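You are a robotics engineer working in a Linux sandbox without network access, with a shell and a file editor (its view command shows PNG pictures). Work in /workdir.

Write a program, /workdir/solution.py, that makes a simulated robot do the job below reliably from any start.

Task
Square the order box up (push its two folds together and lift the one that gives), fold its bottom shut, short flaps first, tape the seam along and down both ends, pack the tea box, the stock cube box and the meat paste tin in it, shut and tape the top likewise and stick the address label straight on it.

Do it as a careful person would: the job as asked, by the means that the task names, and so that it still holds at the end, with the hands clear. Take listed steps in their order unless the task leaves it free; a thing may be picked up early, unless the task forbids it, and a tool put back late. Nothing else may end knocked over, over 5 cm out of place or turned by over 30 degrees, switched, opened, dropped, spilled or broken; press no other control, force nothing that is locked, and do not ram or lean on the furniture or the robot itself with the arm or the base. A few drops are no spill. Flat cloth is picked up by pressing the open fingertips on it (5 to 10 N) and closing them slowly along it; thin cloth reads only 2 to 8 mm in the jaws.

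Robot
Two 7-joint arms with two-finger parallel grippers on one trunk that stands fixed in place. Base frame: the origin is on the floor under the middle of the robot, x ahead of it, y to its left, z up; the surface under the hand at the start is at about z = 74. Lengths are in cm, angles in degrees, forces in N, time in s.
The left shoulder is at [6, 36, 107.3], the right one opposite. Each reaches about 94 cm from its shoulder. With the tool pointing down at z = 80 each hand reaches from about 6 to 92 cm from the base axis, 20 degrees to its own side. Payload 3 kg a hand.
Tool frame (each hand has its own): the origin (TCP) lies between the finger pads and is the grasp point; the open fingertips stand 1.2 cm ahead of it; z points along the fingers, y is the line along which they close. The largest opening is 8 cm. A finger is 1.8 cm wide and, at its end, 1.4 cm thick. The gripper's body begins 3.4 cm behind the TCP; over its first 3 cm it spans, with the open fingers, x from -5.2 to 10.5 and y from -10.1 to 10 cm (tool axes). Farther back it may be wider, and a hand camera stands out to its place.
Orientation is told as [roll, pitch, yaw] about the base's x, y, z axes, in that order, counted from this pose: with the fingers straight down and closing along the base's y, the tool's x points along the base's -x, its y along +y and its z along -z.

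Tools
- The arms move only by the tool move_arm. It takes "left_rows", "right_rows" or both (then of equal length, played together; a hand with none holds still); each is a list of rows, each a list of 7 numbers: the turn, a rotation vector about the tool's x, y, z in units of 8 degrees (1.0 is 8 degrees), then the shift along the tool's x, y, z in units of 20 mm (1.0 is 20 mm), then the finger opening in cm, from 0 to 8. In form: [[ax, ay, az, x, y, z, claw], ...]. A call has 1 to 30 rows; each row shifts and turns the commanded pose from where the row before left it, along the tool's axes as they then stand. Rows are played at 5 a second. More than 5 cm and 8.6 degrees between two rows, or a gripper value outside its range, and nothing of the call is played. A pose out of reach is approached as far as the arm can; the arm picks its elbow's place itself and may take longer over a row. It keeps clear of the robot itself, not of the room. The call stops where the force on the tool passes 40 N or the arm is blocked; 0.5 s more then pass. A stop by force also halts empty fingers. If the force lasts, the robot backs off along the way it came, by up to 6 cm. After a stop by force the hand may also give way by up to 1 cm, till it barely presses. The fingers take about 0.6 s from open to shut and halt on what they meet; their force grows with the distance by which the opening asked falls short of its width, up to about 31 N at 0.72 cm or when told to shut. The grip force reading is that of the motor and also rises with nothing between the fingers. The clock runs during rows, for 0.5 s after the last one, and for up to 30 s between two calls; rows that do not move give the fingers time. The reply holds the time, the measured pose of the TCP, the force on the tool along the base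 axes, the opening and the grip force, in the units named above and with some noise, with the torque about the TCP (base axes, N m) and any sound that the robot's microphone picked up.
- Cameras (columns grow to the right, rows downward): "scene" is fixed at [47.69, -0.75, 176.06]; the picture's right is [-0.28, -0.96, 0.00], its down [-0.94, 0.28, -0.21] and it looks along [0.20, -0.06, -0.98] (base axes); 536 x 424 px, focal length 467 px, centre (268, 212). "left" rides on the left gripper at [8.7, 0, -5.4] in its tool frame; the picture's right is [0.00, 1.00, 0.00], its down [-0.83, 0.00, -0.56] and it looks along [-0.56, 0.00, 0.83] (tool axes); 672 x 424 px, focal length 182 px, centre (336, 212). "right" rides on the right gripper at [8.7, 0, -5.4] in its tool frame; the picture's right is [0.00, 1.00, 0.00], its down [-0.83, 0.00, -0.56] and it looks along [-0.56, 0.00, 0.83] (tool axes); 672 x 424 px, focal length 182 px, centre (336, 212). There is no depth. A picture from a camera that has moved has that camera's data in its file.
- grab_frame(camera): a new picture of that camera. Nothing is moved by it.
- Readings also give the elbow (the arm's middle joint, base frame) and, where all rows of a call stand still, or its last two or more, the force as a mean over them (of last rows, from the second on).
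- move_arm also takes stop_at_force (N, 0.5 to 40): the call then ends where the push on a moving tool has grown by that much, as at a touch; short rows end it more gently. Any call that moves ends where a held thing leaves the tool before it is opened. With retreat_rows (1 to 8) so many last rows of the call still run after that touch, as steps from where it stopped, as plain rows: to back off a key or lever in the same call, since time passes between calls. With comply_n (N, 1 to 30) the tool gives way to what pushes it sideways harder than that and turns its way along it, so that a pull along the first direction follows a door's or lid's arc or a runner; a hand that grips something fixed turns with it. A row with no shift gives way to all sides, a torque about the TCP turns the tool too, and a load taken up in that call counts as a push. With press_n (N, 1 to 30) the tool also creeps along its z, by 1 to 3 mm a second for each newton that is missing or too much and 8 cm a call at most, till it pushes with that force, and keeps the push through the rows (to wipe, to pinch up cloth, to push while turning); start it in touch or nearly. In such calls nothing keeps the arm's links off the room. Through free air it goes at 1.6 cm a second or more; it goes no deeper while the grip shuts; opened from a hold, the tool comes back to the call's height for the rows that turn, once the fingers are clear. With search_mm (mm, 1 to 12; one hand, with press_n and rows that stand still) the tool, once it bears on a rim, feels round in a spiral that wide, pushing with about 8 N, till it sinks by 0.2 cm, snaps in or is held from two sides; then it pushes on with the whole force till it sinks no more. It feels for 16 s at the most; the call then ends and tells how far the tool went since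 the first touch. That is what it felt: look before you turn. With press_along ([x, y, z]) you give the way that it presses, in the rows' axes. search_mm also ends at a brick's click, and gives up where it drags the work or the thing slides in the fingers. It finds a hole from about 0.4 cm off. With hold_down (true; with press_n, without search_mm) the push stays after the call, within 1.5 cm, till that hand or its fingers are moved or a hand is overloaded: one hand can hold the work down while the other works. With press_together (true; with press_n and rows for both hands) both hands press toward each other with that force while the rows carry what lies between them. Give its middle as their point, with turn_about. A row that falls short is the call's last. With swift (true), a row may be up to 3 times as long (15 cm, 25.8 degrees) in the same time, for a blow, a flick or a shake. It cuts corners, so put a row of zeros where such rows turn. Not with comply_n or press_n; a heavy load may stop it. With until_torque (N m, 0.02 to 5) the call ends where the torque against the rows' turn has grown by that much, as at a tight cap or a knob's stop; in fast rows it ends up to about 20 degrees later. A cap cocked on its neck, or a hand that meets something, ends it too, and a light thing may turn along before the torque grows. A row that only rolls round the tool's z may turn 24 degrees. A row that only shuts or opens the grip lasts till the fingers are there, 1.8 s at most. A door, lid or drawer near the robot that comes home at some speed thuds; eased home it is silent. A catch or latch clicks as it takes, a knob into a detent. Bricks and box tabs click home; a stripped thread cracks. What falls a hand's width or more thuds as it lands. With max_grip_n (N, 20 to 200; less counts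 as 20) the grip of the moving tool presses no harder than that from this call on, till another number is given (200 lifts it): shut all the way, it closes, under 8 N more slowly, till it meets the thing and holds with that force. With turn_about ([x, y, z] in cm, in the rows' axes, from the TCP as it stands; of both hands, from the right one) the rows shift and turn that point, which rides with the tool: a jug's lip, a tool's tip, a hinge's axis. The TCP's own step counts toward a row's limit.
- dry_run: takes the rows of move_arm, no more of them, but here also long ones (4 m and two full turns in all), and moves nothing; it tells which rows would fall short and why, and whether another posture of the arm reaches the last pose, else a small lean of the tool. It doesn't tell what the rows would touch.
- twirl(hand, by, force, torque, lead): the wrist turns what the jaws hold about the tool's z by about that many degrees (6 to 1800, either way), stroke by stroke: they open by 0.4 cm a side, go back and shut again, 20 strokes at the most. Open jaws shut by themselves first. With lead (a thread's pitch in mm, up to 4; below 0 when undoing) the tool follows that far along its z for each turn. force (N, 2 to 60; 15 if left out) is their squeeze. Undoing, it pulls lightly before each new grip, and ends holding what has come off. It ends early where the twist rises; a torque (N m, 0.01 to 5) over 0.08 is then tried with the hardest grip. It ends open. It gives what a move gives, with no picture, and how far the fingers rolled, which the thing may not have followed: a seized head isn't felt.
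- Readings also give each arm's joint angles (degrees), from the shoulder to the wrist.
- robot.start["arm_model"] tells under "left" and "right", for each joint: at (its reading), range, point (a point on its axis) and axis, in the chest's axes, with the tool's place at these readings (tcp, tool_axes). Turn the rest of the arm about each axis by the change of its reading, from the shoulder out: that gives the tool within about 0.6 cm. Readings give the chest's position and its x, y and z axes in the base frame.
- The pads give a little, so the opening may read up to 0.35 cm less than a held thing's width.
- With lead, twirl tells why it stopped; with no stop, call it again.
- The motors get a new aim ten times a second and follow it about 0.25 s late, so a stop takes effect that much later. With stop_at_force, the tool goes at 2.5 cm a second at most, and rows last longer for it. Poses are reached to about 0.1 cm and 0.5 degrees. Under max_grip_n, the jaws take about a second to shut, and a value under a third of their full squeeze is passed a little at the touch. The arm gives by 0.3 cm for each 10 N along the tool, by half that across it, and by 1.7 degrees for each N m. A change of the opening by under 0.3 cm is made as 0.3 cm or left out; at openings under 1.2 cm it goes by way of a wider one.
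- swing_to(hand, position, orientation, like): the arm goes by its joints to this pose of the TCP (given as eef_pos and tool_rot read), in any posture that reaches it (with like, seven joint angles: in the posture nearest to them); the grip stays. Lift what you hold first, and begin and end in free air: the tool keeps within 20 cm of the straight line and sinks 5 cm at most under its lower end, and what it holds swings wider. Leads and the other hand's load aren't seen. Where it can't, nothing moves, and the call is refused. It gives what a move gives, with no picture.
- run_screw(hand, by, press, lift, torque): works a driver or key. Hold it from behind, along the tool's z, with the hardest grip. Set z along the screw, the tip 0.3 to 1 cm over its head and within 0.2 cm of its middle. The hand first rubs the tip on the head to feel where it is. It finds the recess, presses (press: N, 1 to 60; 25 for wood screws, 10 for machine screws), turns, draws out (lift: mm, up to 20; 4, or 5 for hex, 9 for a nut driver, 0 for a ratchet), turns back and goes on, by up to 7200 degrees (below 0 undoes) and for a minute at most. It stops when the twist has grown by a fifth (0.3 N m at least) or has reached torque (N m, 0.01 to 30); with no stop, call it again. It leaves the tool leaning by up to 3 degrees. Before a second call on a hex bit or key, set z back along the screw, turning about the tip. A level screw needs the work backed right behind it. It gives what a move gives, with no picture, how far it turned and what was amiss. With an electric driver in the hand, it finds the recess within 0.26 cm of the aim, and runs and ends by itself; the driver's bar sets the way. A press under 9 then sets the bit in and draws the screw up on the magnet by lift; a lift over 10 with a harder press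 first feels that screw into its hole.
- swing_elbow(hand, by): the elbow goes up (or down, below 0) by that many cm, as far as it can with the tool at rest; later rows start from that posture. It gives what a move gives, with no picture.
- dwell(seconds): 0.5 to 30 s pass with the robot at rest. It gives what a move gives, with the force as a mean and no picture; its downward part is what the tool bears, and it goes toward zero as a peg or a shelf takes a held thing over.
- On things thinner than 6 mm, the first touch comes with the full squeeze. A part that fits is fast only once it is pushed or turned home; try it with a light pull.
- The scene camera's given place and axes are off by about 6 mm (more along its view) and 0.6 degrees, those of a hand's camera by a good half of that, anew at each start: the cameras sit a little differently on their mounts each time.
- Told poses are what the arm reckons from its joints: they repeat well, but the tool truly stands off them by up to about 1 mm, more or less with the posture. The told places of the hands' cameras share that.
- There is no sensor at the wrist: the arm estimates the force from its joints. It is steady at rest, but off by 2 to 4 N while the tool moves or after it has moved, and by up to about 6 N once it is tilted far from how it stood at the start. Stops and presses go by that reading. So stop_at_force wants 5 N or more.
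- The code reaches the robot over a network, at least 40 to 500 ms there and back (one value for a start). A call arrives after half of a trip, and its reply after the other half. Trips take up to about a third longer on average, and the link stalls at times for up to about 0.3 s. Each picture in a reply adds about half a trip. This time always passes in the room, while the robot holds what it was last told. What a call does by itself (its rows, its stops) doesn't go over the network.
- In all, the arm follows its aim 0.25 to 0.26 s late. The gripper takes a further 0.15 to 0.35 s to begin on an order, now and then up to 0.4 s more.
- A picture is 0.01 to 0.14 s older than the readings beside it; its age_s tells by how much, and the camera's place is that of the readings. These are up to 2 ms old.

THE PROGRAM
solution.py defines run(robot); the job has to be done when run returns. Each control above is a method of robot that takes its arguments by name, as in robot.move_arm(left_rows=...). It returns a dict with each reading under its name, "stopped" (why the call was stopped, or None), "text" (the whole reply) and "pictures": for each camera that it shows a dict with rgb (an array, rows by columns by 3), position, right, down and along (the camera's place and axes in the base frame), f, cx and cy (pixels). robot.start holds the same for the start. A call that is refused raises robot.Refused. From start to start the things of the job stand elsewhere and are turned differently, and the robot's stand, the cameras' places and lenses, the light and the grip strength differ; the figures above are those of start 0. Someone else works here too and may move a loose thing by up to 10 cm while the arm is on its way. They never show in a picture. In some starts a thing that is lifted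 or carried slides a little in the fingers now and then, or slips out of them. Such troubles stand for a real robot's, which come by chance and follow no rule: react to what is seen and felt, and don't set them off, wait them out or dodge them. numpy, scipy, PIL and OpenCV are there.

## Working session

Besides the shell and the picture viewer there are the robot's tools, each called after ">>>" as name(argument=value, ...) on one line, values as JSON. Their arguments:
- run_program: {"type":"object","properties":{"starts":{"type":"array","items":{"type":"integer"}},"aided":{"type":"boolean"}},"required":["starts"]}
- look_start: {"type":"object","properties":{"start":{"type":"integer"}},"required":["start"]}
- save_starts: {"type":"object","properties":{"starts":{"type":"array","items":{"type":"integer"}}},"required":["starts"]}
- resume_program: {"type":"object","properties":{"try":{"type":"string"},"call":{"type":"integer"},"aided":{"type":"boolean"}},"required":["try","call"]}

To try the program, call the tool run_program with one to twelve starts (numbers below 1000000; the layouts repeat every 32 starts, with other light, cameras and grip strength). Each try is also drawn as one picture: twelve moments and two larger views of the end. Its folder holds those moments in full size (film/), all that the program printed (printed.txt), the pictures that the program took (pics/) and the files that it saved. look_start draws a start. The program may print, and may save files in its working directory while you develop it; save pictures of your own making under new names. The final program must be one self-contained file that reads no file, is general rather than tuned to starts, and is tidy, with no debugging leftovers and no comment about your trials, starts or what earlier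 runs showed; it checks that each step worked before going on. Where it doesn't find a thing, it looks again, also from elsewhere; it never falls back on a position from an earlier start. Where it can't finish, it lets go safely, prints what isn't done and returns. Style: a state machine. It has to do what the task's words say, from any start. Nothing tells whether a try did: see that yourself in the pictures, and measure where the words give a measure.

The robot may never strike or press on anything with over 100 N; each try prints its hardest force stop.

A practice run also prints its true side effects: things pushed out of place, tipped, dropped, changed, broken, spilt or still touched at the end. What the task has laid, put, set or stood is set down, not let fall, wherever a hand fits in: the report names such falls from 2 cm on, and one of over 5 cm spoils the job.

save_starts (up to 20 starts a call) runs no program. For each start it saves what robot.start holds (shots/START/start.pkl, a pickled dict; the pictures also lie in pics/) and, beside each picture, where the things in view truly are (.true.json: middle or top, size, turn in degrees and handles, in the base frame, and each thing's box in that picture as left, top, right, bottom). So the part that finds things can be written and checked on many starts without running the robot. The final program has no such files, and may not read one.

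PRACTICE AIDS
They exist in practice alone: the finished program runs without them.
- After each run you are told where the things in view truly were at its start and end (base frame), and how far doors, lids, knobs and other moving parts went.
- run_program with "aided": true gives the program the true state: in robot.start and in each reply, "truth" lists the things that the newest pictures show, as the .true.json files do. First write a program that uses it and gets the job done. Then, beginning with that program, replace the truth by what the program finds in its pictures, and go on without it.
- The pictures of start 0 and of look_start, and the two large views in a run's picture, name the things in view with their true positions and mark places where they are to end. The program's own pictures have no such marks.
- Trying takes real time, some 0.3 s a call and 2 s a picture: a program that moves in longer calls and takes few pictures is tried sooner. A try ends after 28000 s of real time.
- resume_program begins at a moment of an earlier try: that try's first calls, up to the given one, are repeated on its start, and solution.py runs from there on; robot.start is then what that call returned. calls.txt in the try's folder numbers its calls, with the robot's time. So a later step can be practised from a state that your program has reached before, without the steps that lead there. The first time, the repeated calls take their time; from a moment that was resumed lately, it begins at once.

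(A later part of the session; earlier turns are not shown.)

```bash
cd /workdir; cat src/a_base.py
```

```text
"""Erect, fill, tape and label the order box with two arms.

The job is a state machine (class Job). Each state looks with the hand cameras,
acts, checks the result and names the next state.

A pose is a pair (position, axes): the TCP in the base frame and a matrix whose
columns are the tool's x, y and z. Lengths are in cm, angles in degrees.
"""
from collections import Counter
from dataclasses import astuple, dataclass, replace
from functools import partial
from itertools import combinations, islice, product

import cv2
import numpy as np
from numpy.lib.stride_tricks import sliding_window_view
from scipy.ndimage import map_coordinates
from scipy.optimize import least_squares
from scipy.spatial.transform import Rotation

X, Y, Z = np.eye(3)
TABLE = 74.0
SIDE = {'left': 1, 'right': -1}
SHOULDER = {hand: np.array([6.0, 36.0 * side, 107.3]) for hand, side in SIDE.items()}
TOOL_DOWN = np.diag([-1.0, 1.0, -1.0])
PLAIN_POSTURE = [0, -22, 10, 138, 0, 45, 15]

# The order box.
LENGTH, WIDTH, WALL, FLAP, BOARD = 24.0, 17.0, 10.1, 8.5, 0.35
HALF_LENGTH, HALF_WIDTH = LENGTH / 2 + BOARD, WIDTH / 2 + BOARD
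TUBE = WALL + 2 * FLAP

# The tape gun: its roller in the tool frame of the hand that holds it.
ROLLER, ROLLER_RADIUS = np.array([-17.25, -3.3, 0.0]), 1.25
HANDLE_WIDTH, HANDLE_HEIGHT = 2.2, 2.9


class Setback(Exception):
    """A step has not worked. The job goes on from the state back_to, or else tries the same one again."""

    def __init__(self, trouble, back_to=None):
        super().__init__(trouble)
        self.back_to = back_to


def check(condition, trouble, back_to=None):
    if not condition:
        raise Setback(trouble, back_to)


# ---------------------------------------------------------------- geometry

def sind(angle):
    return np.sin(np.radians(angle))


def cosd(angle):
    return np.cos(np.radians(angle))


def unit(vector):
    return np.asarray(vector, float) / np.linalg.norm(vector)


def heading(angle):
    return np.array([cosd(angle), sind(angle), 0.0])


def bearing(vector):
    return np.degrees(np.arctan2(vector[1], vector[0]))


def wrap(angle, period=360):
    return (angle + period / 2) % period - period / 2


def rot(axis, angle):
    return Rotation.from_rotvec(unit(axis) * np.radians(angle)).as_matrix()


def axes(z, x):
    """Tool axes with the fingers along z and the camera's side toward x."""
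    z = unit(z)
    x = unit(x - z * (x @ z))
    return np.column_stack([x, np.cross(z, x), z])


def placing(tool_point, point, tool_axes):
    """The pose that brings a point of the tool to a point of the room."""
    return point - tool_axes @ np.asarray(tool_point, float), tool_axes


def shifted(pose, shift):
    return pose[0] + shift, pose[1]


def turn_between(start, end):
    return Rotation.from_matrix(start.T @ end).as_rotvec()


@dataclass
class Spot:
    """A place on the table with a direction."""
    x: float
    y: float
    yaw: float

    @property
    def centre(self):
        return np.array([self.x, self.y, TABLE])

    @property
    def along(self):
        return heading(self.yaw)

    @property
    def across(self):
        return heading(self.yaw + 90)

    def point(self, along=0.0, across=0.0, up=0.0):
        return self.centre + along * self.along + across * self.across + up * Z

    def moved(self, along=0.0, across=0.0):
        return Spot(*self.point(along, across)[:2], self.yaw)

    def toward(self, other, share):
        return Spot(*(mine + share * (theirs - mine) for mine, theirs in zip(astuple(self), astuple(other))))

    def distance(self, other):
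        return np.hypot(self.x - other.x, self.y - other.y)


# ------------------------------------------------------------------ motion

class Arms:
    """Turns paths of poses into rows and keeps the latest readings."""

    def __init__(self, robot):
        self.robot = robot
        self.reading = robot.start
        self.claw = {hand: 8.0 for hand in SIDE}
        self.aim = {hand: self.pose(hand) for hand in SIDE}
        self.heard = ''

    def pose(self, hand):
        turn = Rotation.from_euler('xyz', self.reading[hand + '_tool_rot'], degrees=True)
        return np.array(self.reading[hand + '_eef_pos'], float), turn.as_matrix() @ TOOL_DOWN

    def point(self, hand, tool_point):
        position, tool_axes = self.pose(hand)
        return position + tool_axes @ tool_point

    def force(self, hand):
        return np.array(self.reading[hand + '_wrist_force'], float)

    def squeeze(self, leftward):
        """How hard the two hands push toward each other."""
        return (self.force('left') - self.force('right')) @ leftward / 2

    def width(self, hand):
        return self.reading[hand + '_width']

    def sync(self, *hands):
        for hand in hands:
            self.aim[hand] = self.pose(hand)

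    def rows(self, hand, poses):
        rows, (position, tool_axes) = [], self.aim[hand]
        for next_position, next_axes in poses:
            turn = np.degrees(turn_between(tool_axes, next_axes)) / 8
            shift = tool_axes.T @ (next_position - position) / 2
            rows.append([*turn.tolist(), *shift.tolist(), float(self.claw[hand])])
            position, tool_axes = next_position, next_axes
        return rows

    def subdivide(self, path, step, turn, pivot):
        """One pose a row for each hand. The tool's point pivot goes in straight lines."""
        fine = {hand: [] for hand in path[0]}
        last = self.aim
        for poses in path:
            starts = {hand: last[hand][0] + last[hand][1] @ pivot for hand in fine}
            shifts = {hand: poses[hand][0] + poses[hand][1] @ pivot - starts[hand] for hand in fine}
            turns = {hand: turn_between(last[hand][1], poses[hand][1]) for hand in fine}
            count = int(np.ceil(max(max(np.linalg.norm(shifts[hand]) / step,
                                        np.degrees(np.linalg.norm(turns[hand])) / turn, 0.5)
                                    for hand in fine) - 1e-6))
            for hand, k in product(fine, np.arange(1, count + 1) / count):
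                tool_axes = last[hand][1] @ Rotation.from_rotvec(k * turns[hand]).as_matrix()
                fine[hand].append(placing(pivot, starts[hand] + k * shifts[hand], tool_axes))
            last = poses
        return fine

    def move(self, path, step=4.5, turn=8.0, claw=None, pivot=np.zeros(3), **options):
        """Play a list of {hand: pose}, at most step cm and turn degrees a row. False if stopped."""
        fine = self.subdivide(path, step, turn, pivot)
        if claw is not None:
            self.claw.update(dict.fromkeys(fine, claw))
        self.heard = ''
        for first in range(0, len(next(iter(fine.values()))), 30):
            part = {hand: poses[first:first + 30] for hand, poses in fine.items()}
            rows = {hand + '_rows': self.rows(hand, poses) for hand, poses in part.items()}
            self.reading = self.robot.move_arm(**rows, **options)
            self.heard += ' '.join(line for line in self.reading['text'].splitlines() if line.startswith('heard'))
            self.aim = {**self.aim, **{hand: poses[-1] for hand, poses in part.items()}}
            short = any(np.linalg.norm(self.pose(hand)[0] - self.aim[hand][0]) > 2.0 for hand in part)
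            if self.reading['stopped'] or short:
                self.sync(*part)
                return False
        return True

    def go(self, hand, *poses, **options):
        return self.move([{hand: pose} for pose in poses], **options)

    def shift(self, shifts, **options):
        return self.move([{hand: shifted(self.aim[hand], by) for hand, by in shifts.items()}], **options)

    def travel(self, path, **options):
        """A move through free air, which has to arrive."""
        self.sync(*path[0])
        check(self.move(path, **options), self.reading['stopped'] or 'an arm did not reach its place')
        if any(self.lags(hand) for hand in path[0]):
            self.sync(*path[0])
            self.move(path[-1:])

    def lags(self, hand):
        (position, tool_axes), aim = self.pose(hand), self.aim[hand]
        return np.linalg.norm(position - aim[0]) > 0.25 or np.linalg.norm(turn_between(tool_axes, aim[1])) > 0.015

    def unwind(self, hand):
        """If the arm has wound its shoulder or forearm up, swing it back to the plain posture."""
        if np.abs(self.reading[hand + '_joint angles'][0:5:2]).max() > 75:
            self.reading = self.robot.swing_to(hand=hand, position=self.reading[hand + '_eef_pos'],
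                                               orientation=self.reading[hand + '_tool_rot'], like=PLAIN_POSTURE)
            self.sync(hand)

    def grip(self, hand, opening, **options):
        self.go(hand, self.aim[hand], self.aim[hand], claw=opening, **options)
        return self.width(hand)

    def reaches(self, hand, *poses):
        return 'every row is in reach' in self.robot.dry_run(**{hand + '_rows': self.rows(hand, poses)})['text']

    def bear_down(self, hand, force, unloaded):
        """From a touch, press down until the hand bears that force more than unloaded."""
        for _ in range(4):
            missing = force - (self.force(hand) - unloaded)[2]
            if missing < 2:
                return
            self.shift({hand: -min(missing / 35, 0.4) * Z})
```

```bash
cd /workdir; cat src/b_vision.py
```

```text
# ------------------------------------------------------------------ models
# A model is a list of convex faces in the frame of its Spot: along, across, up.

def rectangle(length, width, along=0.0, across=0.0):
    return np.array([(1, 1), (-1, 1), (-1, -1), (1, -1)]) * (length / 2, width / 2) + (along, across)


def circle(radius, along=0.0, across=0.0):
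    return np.array([(along + radius * cosd(a), across + radius * sind(a)) for a in range(0, 360, 18)])


def sheet(outline, height):
    return np.column_stack([outline, np.full(len(outline), height)])


def prism(outline, low, high):
    bottom, top = sheet(outline, low), sheet(outline, high)
    return [top] + [np.array([bottom[k - 1], bottom[k], top[k], top[k - 1]]) for k in range(len(top))]


def section(shear):
    """The corners of the box, seen along its tube."""
    signs = rectangle(2, 2)
    return signs @ [[LENGTH / 2 + BOARD * sind(shear), 0], [HALF_WIDTH * cosd(shear), WIDTH / 2 * sind(shear) + BOARD]]


def flaps(rim, angles, outward=Z):
    """The flaps on a rim, counted left, near, right, far. At 0 they go on from the walls, at 90 they are shut."""
    faces = []
    for start, end, angle in zip(rim, np.roll(rim, -1, axis=0), angles):
        edge = unit(end - start)
        hinge = np.array([start + 0.5 * edge, end - 0.5 * edge]) + BOARD * sind(angle) * outward
        faces.append(np.vstack([hinge, hinge[::-1] + FLAP * (outward * cosd(angle) + np.cross(Z, edge) * sind(angle))]))
    return faces


def lying_tube(shear):
    corners = section(shear)
    faces = prism(corners, -WALL / 2, WALL / 2)[1:]
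    for end in (-1, 1):
        faces += flaps(sheet(corners, end * WALL / 2), np.zeros(4), end * Z)
    return [face[:, (2, 0, 1)] * (1, -1, 1) + corners[0, 1] * Z for face in faces]


def standing_box(deck, shear, *flap_angles):
    faces = prism(section(shear), 0, deck - BOARD)
    return faces + flaps(faces[0], flap_angles)


FLAP_ANGLES = {'open': (0, 0, 0, 0), 'short flaps shut': (0, 90, 0, 90), 'long flaps ajar': (45, 90, 45, 90),
               'shut': (90, 90, 90, 90)}

GOODS = {'tea box': (10.0, 5.5, 4.0), 'stock cube box': (7.5, 4.8, 2.8), 'meat paste tin': (5.4, 5.4, 3.8)}

HANDLE = prism(rectangle(12.8, 2.0, -5.55), 1.6, 4.3)

# For each thing on the table: its colour, the parts that have that colour and the ways it may be turned.
# The gun's Spot is where the jaws take it.
LOOKS = {
    'tea box': ('green', prism(rectangle(10.0, 5.5), 0, 4.0), range(0, 180, 20)),
    'stock cube box': ('orange', prism(rectangle(7.5, 4.8), 0, 2.8), range(0, 180, 20)),
    'meat paste tin': ('gold', [sheet(circle(2.7), 3.8)], [0]),
    'tape gun': ('red', HANDLE + [sheet(circle(3.6, 6.85, 2.75), 5.4)], range(-48, 49, 8)),
    'label feeder': ('dark', prism(rectangle(11.0, 12.0), 0, 7.3), range(-36, 37, 18)),
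}
LABEL_PAPER = [sheet(rectangle(9.8, 7.6, -0.8), 0)]
FEEDER_HEIGHT = 7.5

# The room that each takes up, in blocks of length, width, height, along and across.
BLOCKS = {
    **{name: [(*size, 0, 0)] for name, size in GOODS.items()},
    'tape gun': [(13, 2.4, 4.4, -5.5, 0), (10.6, 10.6, 5.8, 6.9, 2.7), (10, 6, 5.6, 14, -1.5)],
    'label feeder': [(11.2, 12, 7.7, 0, 0), (3.2, 7.8, 7.7, -7, 0)],
}


# ------------------------------------------------------------------ vision

def ramp(value, zero, one):
    return np.clip((value - zero) / (one - zero), 0, 1)


class View:
    """The part of a hand camera's picture that is clear of the fingers."""

    ROWS = 262
    # Hue, its tolerance, and the strengths at which a colour begins and is full.
    HUES = {'card': (55, 25, 0.06, 0.3), 'orange': (55, 20, 0.3, 0.55), 'gold': (85, 15, 0.08, 0.25),
            'green': (160, 25, 0.06, 0.25), 'red': (4, 18, 0.25, 0.6)}

    def __init__(self, hand, picture):
        self.hand = hand
        self.told = np.array(picture['position']), np.column_stack([picture[key] for key in ('right', 'down', 'along')])
        self.position, self.axes = self.told
        self.focal, self.centre = picture['f'], np.array([picture['cx'], picture['cy']]) - 0.5
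        rgb = np.asarray(picture['rgb'], np.uint8)
        self.grey = cv2.cvtColor(rgb[:self.ROWS], cv2.COLOR_RGB2GRAY)
        # Colours are taken relative to the grey things in view, starting from the gripper's body.
        logs = np.log(cv2.GaussianBlur(rgb.astype(np.float32), (0, 0), 0.8) + 6)
        chroma, light = -np.diff(logs, axis=2), logs.mean(axis=2)
        neutral = np.linalg.norm(chroma - np.median(chroma[-30:], axis=(0, 1)), axis=2) < 0.1
        chroma = (chroma - np.median(chroma[neutral], axis=0))[:self.ROWS]
        self.light = (light - np.median(light[neutral]))[:self.ROWS]
        self.hue = np.degrees(np.arctan2(chroma[..., 1], chroma[..., 0]))
        self.strength = np.linalg.norm(chroma, axis=2)
        self.maps = {}

    def correct(self, error):
        """Allow for the camera's seat on its mount: a shift and a turn in its own axes."""
        position, camera_axes = self.told
        self.position = position + camera_axes @ error[:3]
        self.axes = camera_axes @ Rotation.from_rotvec(error[3:], degrees=True).as_matrix()
        return self

    def project(self, points):
        local = (points - self.position) @ self.axes
        return self.centre + self.focal * local[..., :2] / np.maximum(local[..., 2:], 0.5)

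    def colour_map(self, colour):
        """From 0 to 1, how much each pixel has that colour. Print is filled in."""
        if colour not in self.maps:
            if colour in self.HUES:
                hue, tolerance, faint, full = self.HUES[colour]
                share = ramp(np.abs(wrap(self.hue - hue)), tolerance + 8, tolerance) * ramp(self.strength, faint, full)
            else:
                share = ramp(self.strength, 0.28, 0.16) * ramp(self.light, *{'dark': (-0.3, -0.6), 'white': (-0.1, 0.25)}[colour])
            size = 3 if colour in ('card', 'red', 'dark') else 7
            self.maps[colour] = cv2.morphologyEx(share.astype(np.float32), cv2.MORPH_CLOSE, np.ones((size, size)))
        return self.maps[colour]

    @staticmethod
    def sample(image, pixels, outside=0.0):
        return map_coordinates(image, [pixels[..., 1], pixels[..., 0]], order=1, cval=outside, output=float)

    def share(self, colour, points):
        return self.sample(self.colour_map(colour), self.project(points))

    def outline(self, faces, points, tangents):
        """Which points on the edges lie on the outline of the faces, and its outward normals there."""
        silhouette = np.zeros(np.add(self.grey.shape, 400), np.uint8)
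        for face in faces:
            corners = np.clip(self.project(face) + 200, -9000, 9000)
            cv2.fillConvexPoly(silhouette, np.round(corners * 8).astype(np.int32), 1, shift=3)
        pixels = self.project(points)
        normals = (self.project(points + 0.05 * tangents) - pixels) @ [[0, 1], [-1, 0]]
        normals /= np.linalg.norm(normals, axis=1, keepdims=True) + 1e-9
        behind, ahead = (self.sample(silhouette, pixels + 200 + side * 2 * normals) for side in (-1, 1))
        chosen = np.flatnonzero(np.abs(behind - ahead) > 0.9)
        return chosen, pixels[chosen], (normals * np.sign(behind - ahead)[:, None])[chosen]

    def edges(self, colour, pixels, normals, reach):
        """How far along each normal the colour ends; nan where it does not."""
        steps = np.arange(-reach - 2.5, reach + 2.51, 0.25)
        profiles = self.sample(self.colour_map(colour), pixels[:, None] + steps[:, None] * normals[:, None], np.nan)
        weights = np.sin(np.linspace(0, 2 * np.pi, 21))
        drops = np.nan_to_num(sliding_window_view(profiles, 21, axis=1) @ weights / weights[:10].sum())
        offsets = steps[10:-10]
        best = np.argmax(drops - 0.15 * np.abs(offsets) / reach, axis=1)
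        return np.where(drops.max(axis=1, initial=0) > 0.3, offsets[best], np.nan)

    def features(self):
        """Rays in the camera's axes to the picture's key points, and their descriptors."""
        points, descriptors = cv2.SIFT_create(contrastThreshold=0.02, enable_precise_upscale=True).detectAndCompute(self.grey, None)
        rays = sheet((np.array([point.pt for point in points]) - self.centre) / self.focal, 1)
        return (rays / np.linalg.norm(rays, axis=1, keepdims=True),
                np.sqrt(descriptors / descriptors.sum(axis=1, keepdims=True)))


def ray_gaps(first, second, first_rays, second_rays):
    """By what angle, in radians, rays from two views miss each other."""
    base = unit(second.position - first.position)
    first_rays, second_rays = first_rays @ first.axes.T, second_rays @ second.axes.T
    first_normals, second_normals = np.cross(base, first_rays), np.cross(base, second_rays)
    return ((first_normals * second_rays).sum(axis=-1)
            / np.sqrt((first_normals ** 2).sum(axis=-1) + (second_normals ** 2).sum(axis=-1)))


def search(views, colour, faces, spots, height):
    """The likeliest of the spots, best first: the model has its colour there and its surroundings have not."""
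    inside = np.vstack([face.mean(axis=0) + 0.8 * (np.vstack([face, (face + np.roll(face, 1, axis=0)) / 2]) - face.mean(axis=0))
                        for face in faces] + [face.mean(axis=0) for face in faces])
    low, high = inside.min(axis=0), inside.max(axis=0)
    ring = sheet((low + high)[:2] / 2 + circle(1.0) * (0.7 * (high - low)[:2] + 2), (low + high)[2] / 2)
    merits = []
    for part in np.array_split(spots, len(spots) // 1500 + 1):
        turns = Rotation.from_euler('z', part[:, 2:], degrees=True).as_matrix()
        points = np.vstack([inside, ring]) @ turns.transpose(0, 2, 1) + sheet(part[:, :2], TABLE + height)[:, None]
        shares = sum(view.share(colour, points) for view in views)
        merits.extend(shares[:, :len(inside)].mean(axis=1) - 0.6 * shares[:, len(inside):].mean(axis=1))
    merits = np.array(merits)
    while merits.max() > 0.15:
        best = spots[np.argmax(merits)]
        merits[np.linalg.norm((spots - best) * (1, 1, 0.03), axis=1) < 4] = 0
        yield best


def fit(views, colour, model, guess, height):
    """Move x, y, yaw and the model's own angles until its outline lies on the colour's edges.

    Returns them with the share of the outline that does, in each view.
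    """
    def placed(values):
        turn = rot(Z, values[2])
        return [face @ turn.T + (values[0], values[1], TABLE + height) for face in model(*values[3:])]

    def sides(values):
        faces = placed(values)
        starts = np.vstack(faces)
        return starts, np.vstack([np.roll(face, -1, axis=0) for face in faces]) - starts

    def edge_points(values):
        starts, spans = sides(values)
        return starts[owners] + fractions[:, None] * spans[owners]

    def misses(values):
        points = edge_points(values)
        return np.concatenate([((view.project(points[chosen]) - targets) * normals).sum(axis=1)
                               for view, chosen, targets, normals in matches] + [(values - guess)[2:] / 15])

    values = guess = np.array(guess, float)
    counts = np.ceil(np.linalg.norm(sides(values)[1], axis=1) / 0.9).astype(int)
    owners = np.repeat(np.arange(len(counts)), counts)
    fractions = np.concatenate([(np.arange(count) + 0.5) / count for count in counts])
    for reach in (14, 9, 6, 4, 3, 2):
        matches, support = [], []
        for view in views:
            chosen, pixels, normals = view.outline(placed(values), edge_points(values), sides(values)[1][owners])
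            offsets = view.edges(colour, pixels, normals, reach)
            seen = np.isfinite(offsets)
            matches.append((view, chosen[seen], (pixels + offsets[:, None] * normals)[seen], normals[seen]))
            in_picture = np.isfinite(view.sample(view.light, pixels, np.nan))
            support.append(np.sum(np.abs(offsets[seen]) < reach) / max(in_picture.sum(), len(chosen) / 2, 1))
        values = least_squares(misses, values, bounds=(guess - 20, guess + 20), loss='cauchy', f_scale=reach / 3, max_nfev=8).x
    return values, np.array(support)


def locate(views, colour, model, spots, angles=(), height=0.0, tries=8):
    """The best fit from among the spots, and its support in each view."""
    fits = [((0, 0, 0), np.zeros(len(views)))]
    for spot in islice(search(views, colour, model(*angles), spots, height), tries):
        fits.append(fit(views, colour, model, [*spot, *angles], height))
        if fits[-1][1].mean() > 0.8:
            break
    values, support = max(fits, key=lambda found: found[1].max() + found[1].mean())
    return Spot(*values[:3]), support


def grid(xs, ys, yaws):
    return np.array(list(product(xs, ys, yaws)), float)


def around(spot, span, turn):
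    offsets = np.arange(-span, span + 0.1, 1.5)
    return grid(spot.x + offsets, spot.y + offsets, spot.yaw + np.arange(-turn, turn + 1, 10))


def see_box(views, shapes, yaw, deck):
    """Which of the shapes the box has and where it is, or None. The first shape has the benefit of the doubt."""
    models = {'flat': (partial(lying_tube, 2), ()), 'lying': (lying_tube, (63,)),
              **{shape: (partial(standing_box, deck), (90, *angles)) for shape, angles in FLAP_ANGLES.items()}}
    spots = grid(np.arange(48, 87, 2), np.arange(-40, 21, 2), yaw + np.arange(-25, 26, 10))
    fits = {shape: locate(views, 'card', models[shape][0], spots, models[shape][1], tries=2) for shape in shapes}
    shape = max(fits, key=lambda shape: fits[shape][1].mean() + 0.08 * (shape == shapes[0]))
    spot, support = fits[shape]
    return (shape, replace(spot, yaw=wrap(spot.yaw + 35, 180) - 35)) if support.mean() > 0.55 else None


def see_thing(views, name, height=0.0, near=None, sure=0.68):
    """Where the thing is, or None."""
    colour, faces, yaws = LOOKS[name]
    spots = around(near, 12, 0) if near else grid(np.arange(42, 97, 1.5), np.arange(-76, 53, 1.5), [0])
    spot, support = locate(views, colour, lambda: faces, np.vstack([spots * (1, 1, 0) + (0, 0, yaw) for yaw in yaws]),
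                           height=height)
    return spot if support.max() > sure else None


def see_gun_slip(views, pose):
    """How the gun has shifted and turned in the jaws of the hand at that pose, in its tool frame, or None."""
    # It can only move in the plane of the pads, so that plane takes the table's place.
    plane = pose[1][:, (0, 2, 1)] * (-1, 1, 1)
    for view in views:
        view.position, view.axes = (view.position - pose[0]) @ plane + TABLE * Z, plane.T @ view.axes
    handle = [(face - HANDLE_HEIGHT * Z)[:, (0, 2, 1)] * (1, -1, 1) for face in HANDLE]
    spot, support = locate(views, 'red', lambda: handle, grid((-1, 0, 1), (-1, 0, 1), range(-20, 25, 4)))
    return (np.array([-spot.x, 0, spot.y]), rot(Y, spot.yaw)) if support.max() > 0.5 else None


def see_label(views, near, height):
    spot, support = locate(views, 'white', lambda: LABEL_PAPER, around(near, 7.5, 30), height=height)
    return spot if support.max() > 0.7 else None


def see_tape(views, box, deck):
    """Whether tape covers both sides of the seam and runs down the near end."""
    def covered(points, beside):
        def strength(view, across):
            return view.sample(view.strength, view.project(points + across * box.across), np.nan)
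        return max(np.mean(np.minimum(strength(view, -0.6), strength(view, 0.6))
                           > np.fmin(strength(view, -beside), strength(view, beside)) + 0.08) for view in views)
    return (covered(np.array([box.point(along, 0, deck) for along in range(-11, 12)]), 6) > 0.85
            and covered(np.array([box.point(-HALF_LENGTH, 0, deck - down) for down in (1, 1.5, 2, 2.5, 3)]), 6) > 0.7)


class Cameras:
    """The two hand cameras."""

    def __init__(self, robot):
        self.robot = robot
        self.errors = {hand: np.zeros(6) for hand in SIDE}

    def look(self, *hands):
        return [View(hand, self.robot.grab_frame(camera=hand)['pictures'][hand]).correct(self.errors[hand])
                for hand in hands]

    def calibrate(self, views):
        """Find how the cameras sit on their mounts, from points that several views share."""
        matches = []
        for (first, (rays, looks)), (second, (other_rays, other_looks)) in combinations(
                [(view, view.features()) for view in views], 2):
            likeness = looks @ other_looks.T * (np.abs(ray_gaps(first, second, rays[:, None], other_rays)) < 0.03)
            partners = likeness.argmax(axis=1)
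            second_best, best = np.sort(likeness, axis=1)[:, -2:].T
            sure = ((likeness.argmax(axis=0)[partners] == np.arange(len(rays)))
                    & (best > 0.88) & (1 - best < 0.55 * (1 - second_best)))
            matches.append((first, second, rays[sure], other_rays[partners[sure]]))

        def misses(errors):
            self.errors = dict(zip(SIDE, errors.reshape(2, 6)))
            for view in views:
                view.correct(self.errors[view.hand])
            return np.concatenate([views[0].focal * ray_gaps(*match) for match in matches] + [0.6 * errors])

        errors = np.zeros(12)
        for scale in (2, 0.8, 0.3):
            errors = least_squares(misses, errors, loss='cauchy', f_scale=scale).x
        misses(errors)
```

```bash
cd /workdir; sed -n 1,440p src/c_job.py
```

```text
# --------------------------------------------------------------- clearance

def wrist_of(pose):
    return pose[0] - 20.7 * pose[1][:, 2]


def hand_outline(hand, pose, opening):
    """Points on the outside of a gripper and of the wrist's housing, which faces the elbow."""
    body = product((-2.2, 2.2), np.linspace(-10, 10, 9), (-3.4, -10))
    block = product((-5.2,), (-1.5, 1.5), (-4.6, -8))
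    camera = product((6, 8, 10.5), (-1.5, 1.5), (-4.6, -7.5))
    fingers = product((-0.9, 0.9), np.outer((-1, 1), (opening / 2, opening / 2 + 1.4)).ravel(), (1.2,))
    gripper = np.vstack([*body, *block, *camera, *fingers, sheet(circle(5), -14), sheet(circle(5), -20)])
    housing = np.vstack([sheet(circle(5.5, 8.8), side) for side in (-5, 2, 9.5)])[:, (0, 2, 1)]
    wrist_axes = axes(pose[1][:, 2], (SHOULDER[hand] - wrist_of(pose)) / 2 + 22 * Z)
    return np.vstack([pose[0] + gripper @ pose[1].T, wrist_of(pose) + housing @ wrist_axes.T])


def footprint(spot, length, width):
    return np.array([spot.point(a * length / 2, b * width / 2, 1) for a, b in product(np.linspace(-1, 1, 5), repeat=2)])


def clearance(points, spot, blocks):
    """How far the points keep from blocks that stand on the table; below 0 inside one."""
    blocks = np.array(blocks, float)
    local = (np.atleast_2d(points) - spot.centre) @ np.column_stack([spot.along, spot.across, Z])
    excess = np.abs(local[:, None] - sheet(blocks[:, 3:], 0)) - blocks[:, :3] * (0.5, 0.5, 1)
    return np.min(np.linalg.norm(np.maximum(excess, 0), axis=2) + np.minimum(excess.max(axis=2), 0))


def spare_reach(hand, pose):
    """How much farther the arm could stretch."""
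    offset = (SHOULDER[hand] - wrist_of(pose)) @ pose[1]
    return 70.5 - np.hypot(offset[2], np.linalg.norm(offset[:2]) - 8.8)


def pointing_down(swing, tilt=0.0):
    """Tool axes with the camera swung round from the robot's side and lowered by tilt."""
    return rot(Z, swing) @ TOOL_DOWN @ rot(Y, -tilt)


# --------------------------------------------------------------------- job

@dataclass(frozen=True)
class Clamp:
    """Both hands' fingertips against opposite walls of the box. They slide if they lean much."""
    spot: Spot      # under the point between the hands
    half: float     # from that point to the walls
    height: float
    rolls: tuple    # of the left and the right hand, from the camera pointing up
    gap: float = 0.0
    turn: float = 0.0

    TIP = np.array([0.9, 0.0, 1.2])
    LEAN = 12

    def but(self, **changes):
        return replace(self, **changes)

    def poses(self, *gaps):
        across, poses = self.spot.across, {}
        for (hand, side), roll, gap in zip(SIDE.items(), self.rolls, gaps or [self.gap] * 2):
            tool_axes = rot(across, roll + self.turn) @ axes(-side * across * cosd(self.LEAN) - Z * sind(self.LEAN), Z)
            poses[hand] = placing(self.TIP, self.spot.point(0, side * (self.half + gap), self.height), tool_axes)
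        return poses


@dataclass(frozen=True)
class Stowage:
    """How one of the goods is held and where it goes on the floor of the box."""
    hand: str           # its camera points to the long wall on its own side
    place: tuple        # the middle of the thing, along and across the box
    overhang: float     # how far that lies from the TCP toward the camera
    grip_height: float  # the TCP above its underside
    tilt: float = 0.0   # of the hand alone, toward its camera
    lean: float = 0.0   # of hand and thing, away from the robot
    spare: float = 0.0  # left under it, so that the fingers keep off its neighbour


# The hand all but fills the box, and the short flaps sweep its ends when they are
# creased. So the goods go in near the middle, the lowest first.
STOWAGE = {
    'stock cube box': Stowage('right', (-3.8, -0.1), 2.3, 2.1, lean=20.0),
    'meat paste tin': Stowage('right', (1.45, 5.2), -0.7, 3.3, tilt=16.0),
    'tea box': Stowage('left', (2.05, -3.1), -0.45, 3.7, lean=-8.0, spare=0.7),
}

# Where the left hand goes to calibrate its camera (x, y, height, swing, tilt); the right one mirrors it.
SURVEY = [(50, 24, 29, 0, 40), (62, 38, 30, 25, 5), (66, 26, 28, -30, -5), (68, 32, 30, -85, 15), (60, 30, 30, -45, 25),
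          (58, 20, 38, 10, 5)]

# Where the hands go to look at the work: x, to either side of the box, height and tilt.
VIEWPOINTS = [(49, 22, 39, 20), (56, 34, 38, 12), (44, 17, 44, 22)]

# The shapes that the box goes through, each with the state that takes it on from there.
STAGES = {'flat': 'square', 'lying': 'stand_on_end', 'open': 'fold_short_flaps', 'short flaps shut': 'fold_long_flaps',
          'long flaps ajar': 'tape', 'shut': 'inspect_tape'}

OPEN_BOX = (2 * HALF_LENGTH, 2 * HALF_WIDTH, WALL + 2 * BOARD + FLAP, 0, 0)
NO_SLIP = np.zeros(3), np.eye(3)

STEPS = ['square the box up', 'fold the bottom shut', 'tape the bottom', 'pack the goods',
         'fold the top shut', 'tape the top', 'stick the label on']


class Job:
    """The state machine. Each state is a method that returns the next one."""

    VISITS = 7  # to one state, at one stage of the job

    def __init__(self, robot):
        self.arms = Arms(robot)
        self.cameras = Cameras(robot)
        self.box = Spot(65, -8, 0)  # until it has been seen: in front of the robot
        self.blank = None           # where it lay flat: that much of the table is free
        self.bench = None           # where it is worked on
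        self.things = {}
        self.gun_home = None
        self.gun_slip = NO_SLIP     # how the gun has shifted and turned in the jaws
        self.upright = False
        self.packed = set()
        self.done = set()

    def run(self, state='calibrate'):
        visits = Counter()
        while state and visits[state, self.end, len(self.packed)] < self.VISITS:
            visits[state, self.end, len(self.packed)] += 1
            try:
                state = self.step(state)
            except (Setback, self.arms.robot.Refused) as trouble:
                print(f'{state}: {trouble}')
                self.withdraw()
                state = getattr(trouble, 'back_to', None) or state
        missing = [step for step in STEPS if step not in self.done]
        print('Not done: ' + ', '.join(missing) if missing else 'The order is packed, taped and labelled.')

    def step(self, state):
        return getattr(self, state)()

    def withdraw(self):
        """Let go and take the hands up. A state puts down what it carries before it fails."""
        for hand in SIDE:
            self.arms.sync(hand)
            self.arms.grip(hand, min(self.arms.width(hand) + 1.5, 8))
        self.rise(self.deck + 15)

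    def rise(self, height, *hands):
        """Lift the hands straight up to at least that height over the table."""
        hands = hands or SIDE
        self.arms.sync(*hands)
        self.arms.shift({hand: max(0, TABLE + height - self.arms.aim[hand][0][2]) * Z for hand in hands})

    # ---- what is where

    @property
    def end(self):
        """The end of the box that is up."""
        return 'top' if self.upright else 'bottom'

    @property
    def deck(self):
        """The height of that end when it is shut."""
        return 10.64 if self.upright else 18.87

    def seek(self, what, see):
        """Look with both hands, from one viewpoint after another, until see finds it in the views."""
        for x, aside, up, tilt in VIEWPOINTS:
            self.arms.travel([{hand: (np.array([x, self.box.y + side * aside, TABLE + up]), pointing_down(0, tilt))
                               for hand, side in SIDE.items()}], claw=8)
            for hand in SIDE:
                self.arms.unwind(hand)
            found = see(self.cameras.look(*SIDE))
            if found:
                return found
        raise Setback(f'the {what} is not to be seen')

    def find_box(self, shape, *others):
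        """Look at the box and at what is round it. If it has one of the other shapes, go to the state for that."""
        def see(views):
            for name, spot in self.things.items():
                self.things[name] = see_thing(views, name, near=spot) or spot
            return next(filter(None, (see_box(views, (shape, *others), self.box.yaw + turn, self.deck)
                                      for turn in (0, -60, 60))), None)

        seen, self.box = self.seek('box', see)
        check(seen == shape, f'the box is not as expected ({seen})', back_to=STAGES[seen])
        return self.box

    def check_box_stayed(self, shape):
        """A last look from where the hands are."""
        found = see_box(self.cameras.look(*SIDE), [shape], self.box.yaw, self.deck)
        check(not found or found[1].distance(self.box) < 1.5, 'the box has been moved')

    def find_thing(self, name):
        self.things[name] = self.seek(name, lambda views: see_thing(views, name))
        return self.things[name]

    def look_closely(self, hand, name):
        """Whether the thing has stayed where it was seen."""
        before = self.things[name]
        found = see_thing(self.cameras.look(hand), name, near=before, sure=0.45)
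        check(found, f'the {name} is not where it was')
        self.things[name] = found
        return found.distance(before) < 1.5

    def room(self, points, *ignored):
        """How far the points keep from the things on the table."""
        return min((clearance(points, spot, BLOCKS[name]) for name, spot in self.things.items() if name not in ignored),
                   default=np.inf)

    def room_by_box(self, points, *ignored):
        return min(self.room(points, *ignored), clearance(points, self.box, [OPEN_BOX]))

    # ---- getting to know the table

    def calibrate(self):
        views = []
        for x, y, up, swing, tilt in SURVEY:
            self.arms.travel([{hand: (np.array([x, side * y - 4, TABLE + up]), pointing_down(side * swing, tilt))
                               for hand, side in SIDE.items()}], claw=8)
            views += self.cameras.look(*SIDE)
        self.cameras.calibrate(views)
        return 'survey'

    def survey(self):
        self.blank = self.find_box('flat')
        for name in LOOKS:
            self.find_thing(name)
        return 'square'

    # ---- squaring the box up

    @staticmethod
    def tube_clamp(tube):
        """The two pairs of fingertips stand at an angle, so only a square tube fits between them."""
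        return Clamp(tube.moved(-1.2), HALF_LENGTH, 12.0, rolls=(-55, -25))

    def choose_rest(self, blank):
        """Where to slide the blank while it is opened, so that both hands can get at the tube."""
        def merit(spot):
            tube = spot.moved(0, -6.5)
            poses = self.tube_clamp(tube).but(height=10.7).poses(2, 5)
            room = min(self.room(hand_outline(hand, pose, 4.5)) for hand, pose in poses.items())
            reach = min(spare_reach(hand, pose) for hand, pose in poses.items())
            return (min(room - 1.2, 0) + 0.3 * min(reach - 9, 0) + 0.5 * min(self.room(footprint(tube, TUBE, 32)), 0)
                    - 0.08 * spot.distance(blank) - 0.04 * abs(spot.yaw - blank.yaw))

        return max((replace(blank.moved(0, shift), yaw=blank.yaw + turn)
                    for shift, turn in product(range(0, 7, 2), range(-16, 17, 4))), key=merit)

    def choose_hold(self, blank):
        """Where along the folds to push, and whether the left hand has to lean in to keep off the feeder."""
        for hold in (0, -2):
            pose = blank.point(hold, 22.5, 1.5), axes(-Z, blank.across)
            cramped = self.room(hand_outline('left', pose, 4), *GOODS) < 1.5
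            if not cramped and spare_reach('left', pose) > 6:
                break
        return hold, cramped

    def square(self):
        """Push the folds together, lift the one that gives and bend it well past upright."""
        arms, blank = self.arms, self.find_box('flat', 'lying')
        rest, (hold, cramped) = self.choose_rest(blank), self.choose_hold(blank)

        def hands(shear, squeeze, lift=0.0, roll=None, lean=None, shift=0.0):
            """Finger sides at both folds. Sheared far over, the tube rolls on its lower edge."""
            spot = blank.toward(rest, ramp(shear, 25, 80))
            u, v = spot.along, spot.across
            if roll is None:
                roll = ramp(shear, 40, 80) * bearing((LENGTH + WIDTH * cosd(shear), WIDTH * sind(shear)))
                lift += np.interp(shear, (7, 22, 60, 80), (0, 3, 3, 0)) if cramped else 0
            if lean is None:
                lean = max(0, shear - roll - 42) - (22 * ramp(shear, 25, 10) if cramped else 0)
            left = LENGTH * (v * cosd(roll) + Z * sind(roll))
            right = WIDTH * (-v * cosd(shear - roll) + Z * sind(shear - roll))
            edge = spot.point(hold, -shift - (left + right) @ v / 2, BOARD + lift)
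            gap = 0.25 * ramp(shear, 2, 90) - squeeze
            steep = shear - roll - lean
            dodge = max(0, 4.3 * sind(steep) - 5.8 * cosd(steep)) / sind(shear - roll)
            return {'left': placing((-0.9, 0, 1.2), edge + left + (gap + dodge) * v, rot(u, -lean) @ axes(-Z, v)),
                    'right': placing((-0.9, 0, 1.0), edge + right - gap * v, axes(-Z, -v))}

        arms.travel([hands(2, 0, 22), hands(2, 2, 9)], claw=4 + hold / 2)
        self.check_box_stayed('flat')

        # Coming down inside the folds and moving out nudges aside what lies too near them.
        arms.travel([hands(2, 2, 5)])
        check(arms.move([hands(2, 2, 1), hands(2, -0.8, 1), hands(2, -0.8)], step=0.5, stop_at_force=12),
              'the fingers met something on their way to the folds')
        unloaded = arms.squeeze(blank.across)
        arms.move([hands(2, 0.4), hands(7, 0.4), hands(7, 0.9)], step=0.2)
        check(arms.squeeze(blank.across) - unloaded > 6, 'the fingers found no folds to push')
        check(arms.move([hands(shear, np.interp(shear, (7, 25), (0.9, 0.4))) for shear in np.linspace(7, 131, 22)[1:]],
                        step=0.8), 'the blank jammed')
        arms.move([hands(120, 0.4), hands(110, 0.4), hands(103, 0.4, roll=30, shift=1),
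                   hands(98, 0.4, roll=20, lean=36, shift=2), hands(92, 0.4, roll=10, lean=30, shift=3),
                   hands(86, 0.4, roll=4, lean=20, shift=3), hands(80, 0.4, roll=0, lean=10, shift=3)], step=1.2)
        arms.move([hands(80, -2, roll=0, lean=10, shift=3), hands(80, -3, 3, roll=0, lean=0, shift=3)], step=0.5)
        arms.shift({'left': 14 * Z, 'right': 2 * Z - 3 * rest.across})
        self.rise(26)
        self.box = rest.moved(0, -6.5)
        return 'stand_on_end'

    def benches(self):
        """Places for the box: about where the blank lay, and far enough out for the right arm to tape its near end."""
        xs = np.maximum(np.arange(60, 68), self.blank.x - 11)
        spots = [Spot(x, self.blank.y + dy, -12) for x, dy in product(xs, range(-12, 13))]
        return [spot for spot in spots if np.linalg.norm((spot.centre - SHOULDER['right'])[:2]) > 61.5]

    def choose_bench(self):
        def merit(spot):
            room = min(self.room(spot.centre) - 17.5, self.room(spot.centre, *GOODS, 'tape gun') - 21)
            return min(room, 0) + 0.1 * min(room, 4) - 0.05 * abs(spot.y + 8) - 0.1 * abs(spot.x - 62)

        return max(self.benches(), key=merit)

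    def tighten(self, clamp, unloaded):
        """Close both hands on the box until they hold it."""
        while True:
            self.arms.move([clamp.poses()], step=0.4)
            missing = 11 - (self.arms.squeeze(clamp.spot.across) - unloaded)
            if missing < 1.5:
                return clamp
            clamp = clamp.but(gap=clamp.gap - min(missing / 35, 0.3))
            check(clamp.gap > -1.4, 'the hands found no box between them')

    def quarter_turn(self, clamp, unloaded, spot, height):
        """Lift the box, turn its near side up, set it down and let go. Returns the open clamp."""
        arms = self.arms
        way = [clamp.but(spot=clamp.spot.toward(spot, turn / 90), height=22, turn=turn) for turn in range(0, 91, 15)]
        turned = arms.move([held.poses() for held in way], step=1.5)
        above, clamp = (way[-1], way[-1].but(height=height + 0.1)) if turned else (way[0], clamp)
        arms.move([above.poses(), clamp.but(height=clamp.height + 3).poses()], step=1.5)
        held = arms.squeeze(spot.across) - unloaded > 3
        arms.move([clamp.poses(), clamp.poses(), clamp.poses(2, 2)], step=0.4)
        check(turned and held, 'the box was not turned')
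        return clamp.but(gap=2)

    def leave(self, clamp):
        self.arms.move([clamp.but(height=clamp.height + 6, gap=3).poses(), clamp.but(height=34, gap=8).poses()])

    def stand_on_end(self):
        """Clamp the tube between the hands and stand it up with its bottom flaps on top."""
        arms, tube = self.arms, self.find_box('lying', 'flat', 'open')
        self.bench = self.choose_bench()
        clamp = self.tube_clamp(tube)
        hold, low = clamp.height, clamp.but(height=clamp.height - 1.3)
        arms.travel([clamp.but(height=29).poses(3, 6)], claw=4.5)
        check(arms.move([low.poses(2, 5)], step=2), 'a hand met something beside the tube')
        unloaded = arms.squeeze(tube.across)
        arms.move([low.poses(0.3, 2), clamp.but(height=hold - 0.4).poses(0, 0.8), clamp.poses(-0.2, -0.2)], step=0.4)
        clamp = self.tighten(clamp.but(height=hold + 0.3, gap=-0.4), unloaded)
        clamp = self.tighten(clamp.but(height=hold + 1.5), unloaded)
        spot = Spot(self.bench.x + hold - HALF_WIDTH, self.bench.y, 0)
        self.leave(self.quarter_turn(clamp, unloaded, spot, TUBE / 2 + clamp.spot.distance(tube)))
        self.box = replace(self.bench, yaw=-90)
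        return 'fold_short_flaps'

    # ---- folding an end shut

    def slide_box(self, goal, *shapes):
        """Look at the box. Unless it stands at the goal, take it by a long flap and slide it there."""
        arms, start = self.arms, self.find_box(*shapes)
        if start.distance(goal) < 2.5 and abs(start.yaw - goal.yaw) < 6:
            return start

        def pinch(share, up=0.0):
            spot = start.toward(goal, share)
            return (spot.point(0, -(WIDTH + BOARD) / 2, self.deck + FLAP - 2.3 + up),
                    pointing_down(spot.yaw + (180 if min(start.yaw, goal.yaw) < -55 else 0)))

        arms.travel([{'right': pinch(0, 8)}], claw=5)
        check(arms.go('right', pinch(0), step=2), 'the hand came down on the box')
        check(0.15 < arms.grip('right', 0, max_grip_n=200) < 0.8, 'the jaws missed the flap')
        check(arms.go('right', *map(pinch, np.linspace(0, 1, 13)[1:]), step=1.5), 'the box met something')
        arms.grip('right', 4)
        arms.go('right', pinch(1, 8))
        arms.travel([{'right': pinch(0.3, 12)}])
        self.box = goal
        box = self.find_box(*shapes)
        check(box.distance(goal) < 3 and abs(box.yaw - goal.yaw) < 7, 'the box did not follow the hand')
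        return box

    def fold_short_flaps(self):
        """Bend both short flaps far into the box, so that they spring back only to level."""
        arms, hinge = self.arms, self.deck - 0.62
        if self.upright:
            box = self.slide_box(replace(self.bench, yaw=-38), 'open', 'short flaps shut')
        else:
            box = self.find_box('open', 'lying', 'short flaps shut')
            self.done.add('square the box up')

        def hands(angle, radius, gap=0.0, up=0.0):
            poses = {}
            for hand, side in SIDE.items():
                out = -side * box.along
                aside = side * box.across if box.yaw > -55 else -box.across
                tool_axes = rot(np.cross(Z, out), -15 * ramp(angle, 50, 0)) @ axes(-Z, aside * cosd(28) + out * sind(28))
                inner = -np.sign(tool_axes[:, 1] @ out)
                tip = (0.9 * ramp(angle, 70, 100), inner * (5.4 - 1.4 * ramp(angle, 70, 100)), 1.2)
                flap, face = Z * cosd(angle) - out * sind(angle), out * cosd(angle) + Z * sind(angle)
                point = box.point(up=hinge + up) + LENGTH / 2 * out + 2 * aside + radius * flap + (BOARD + gap) * face
                poses[hand] = placing(tip, point, tool_axes)
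            return poses

        def fold(angles):
            return [hands(angle, np.interp(angle, (0, 90, 128, 135), (7, 5, 4, 3.8))) for angle in angles]

        arms.travel([hands(0, 7, 1.8, 5)], claw=8)
        check(arms.move([hands(0, 7, 1.8)], step=0.5, stop_at_force=10), 'a finger came down on a flap')
        check(arms.move(fold(range(0, 121, 10)), step=1), 'the short flaps jammed')
        for angle in range(130, 171, 10):
            if not arms.move(fold((angle - 5, angle)), step=0.4, stop_at_force=14):
                break
        arms.move([dict(arms.aim)] * 10)
        arms.move([hands(back, 4.2) for back in range(angle - 20, 69, -10)], step=1)
        self.rise(self.deck + 14)
        return 'fold_long_flaps'

    def on_long_flap(self, hand, angle, gap=0.0, up=0.0, lean=25, along=0.0):
        """The fingertips against the outside of the long flap on the hand's own side."""
        out = SIDE[hand] * self.box.across
        flap, face = Z * cosd(angle) - out * sind(angle), out * cosd(angle) + Z * sind(angle)
        point = (self.box.point(along, SIDE[hand] * WIDTH / 2, self.deck - 0.27 + up)
                 + max(3.75, 6 - angle / 40) * flap + (BOARD + gap) * face)
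        return placing((np.interp(angle + lean, (80, 100), (-0.9, 0.9)), 0, 1.2), point,
                       rot(np.cross(Z, out), lean) @ axes(-Z, out))

    def fold_long_flaps(self):
        arms = self.arms
        self.slide_box(self.bench, 'short flaps shut', 'open', 'long flaps ajar')

        def hands(angle, gap=0.0, up=0.0):
            return {hand: self.on_long_flap(hand, angle, gap, up) for hand in SIDE}

        arms.travel([hands(0, 3, 8)], claw=5)
        arms.move([hands(0, 1.5)], step=2)
        if not arms.move([hands(angle) for angle in range(0, 61, 10)], step=1, stop_at_force=15):
```

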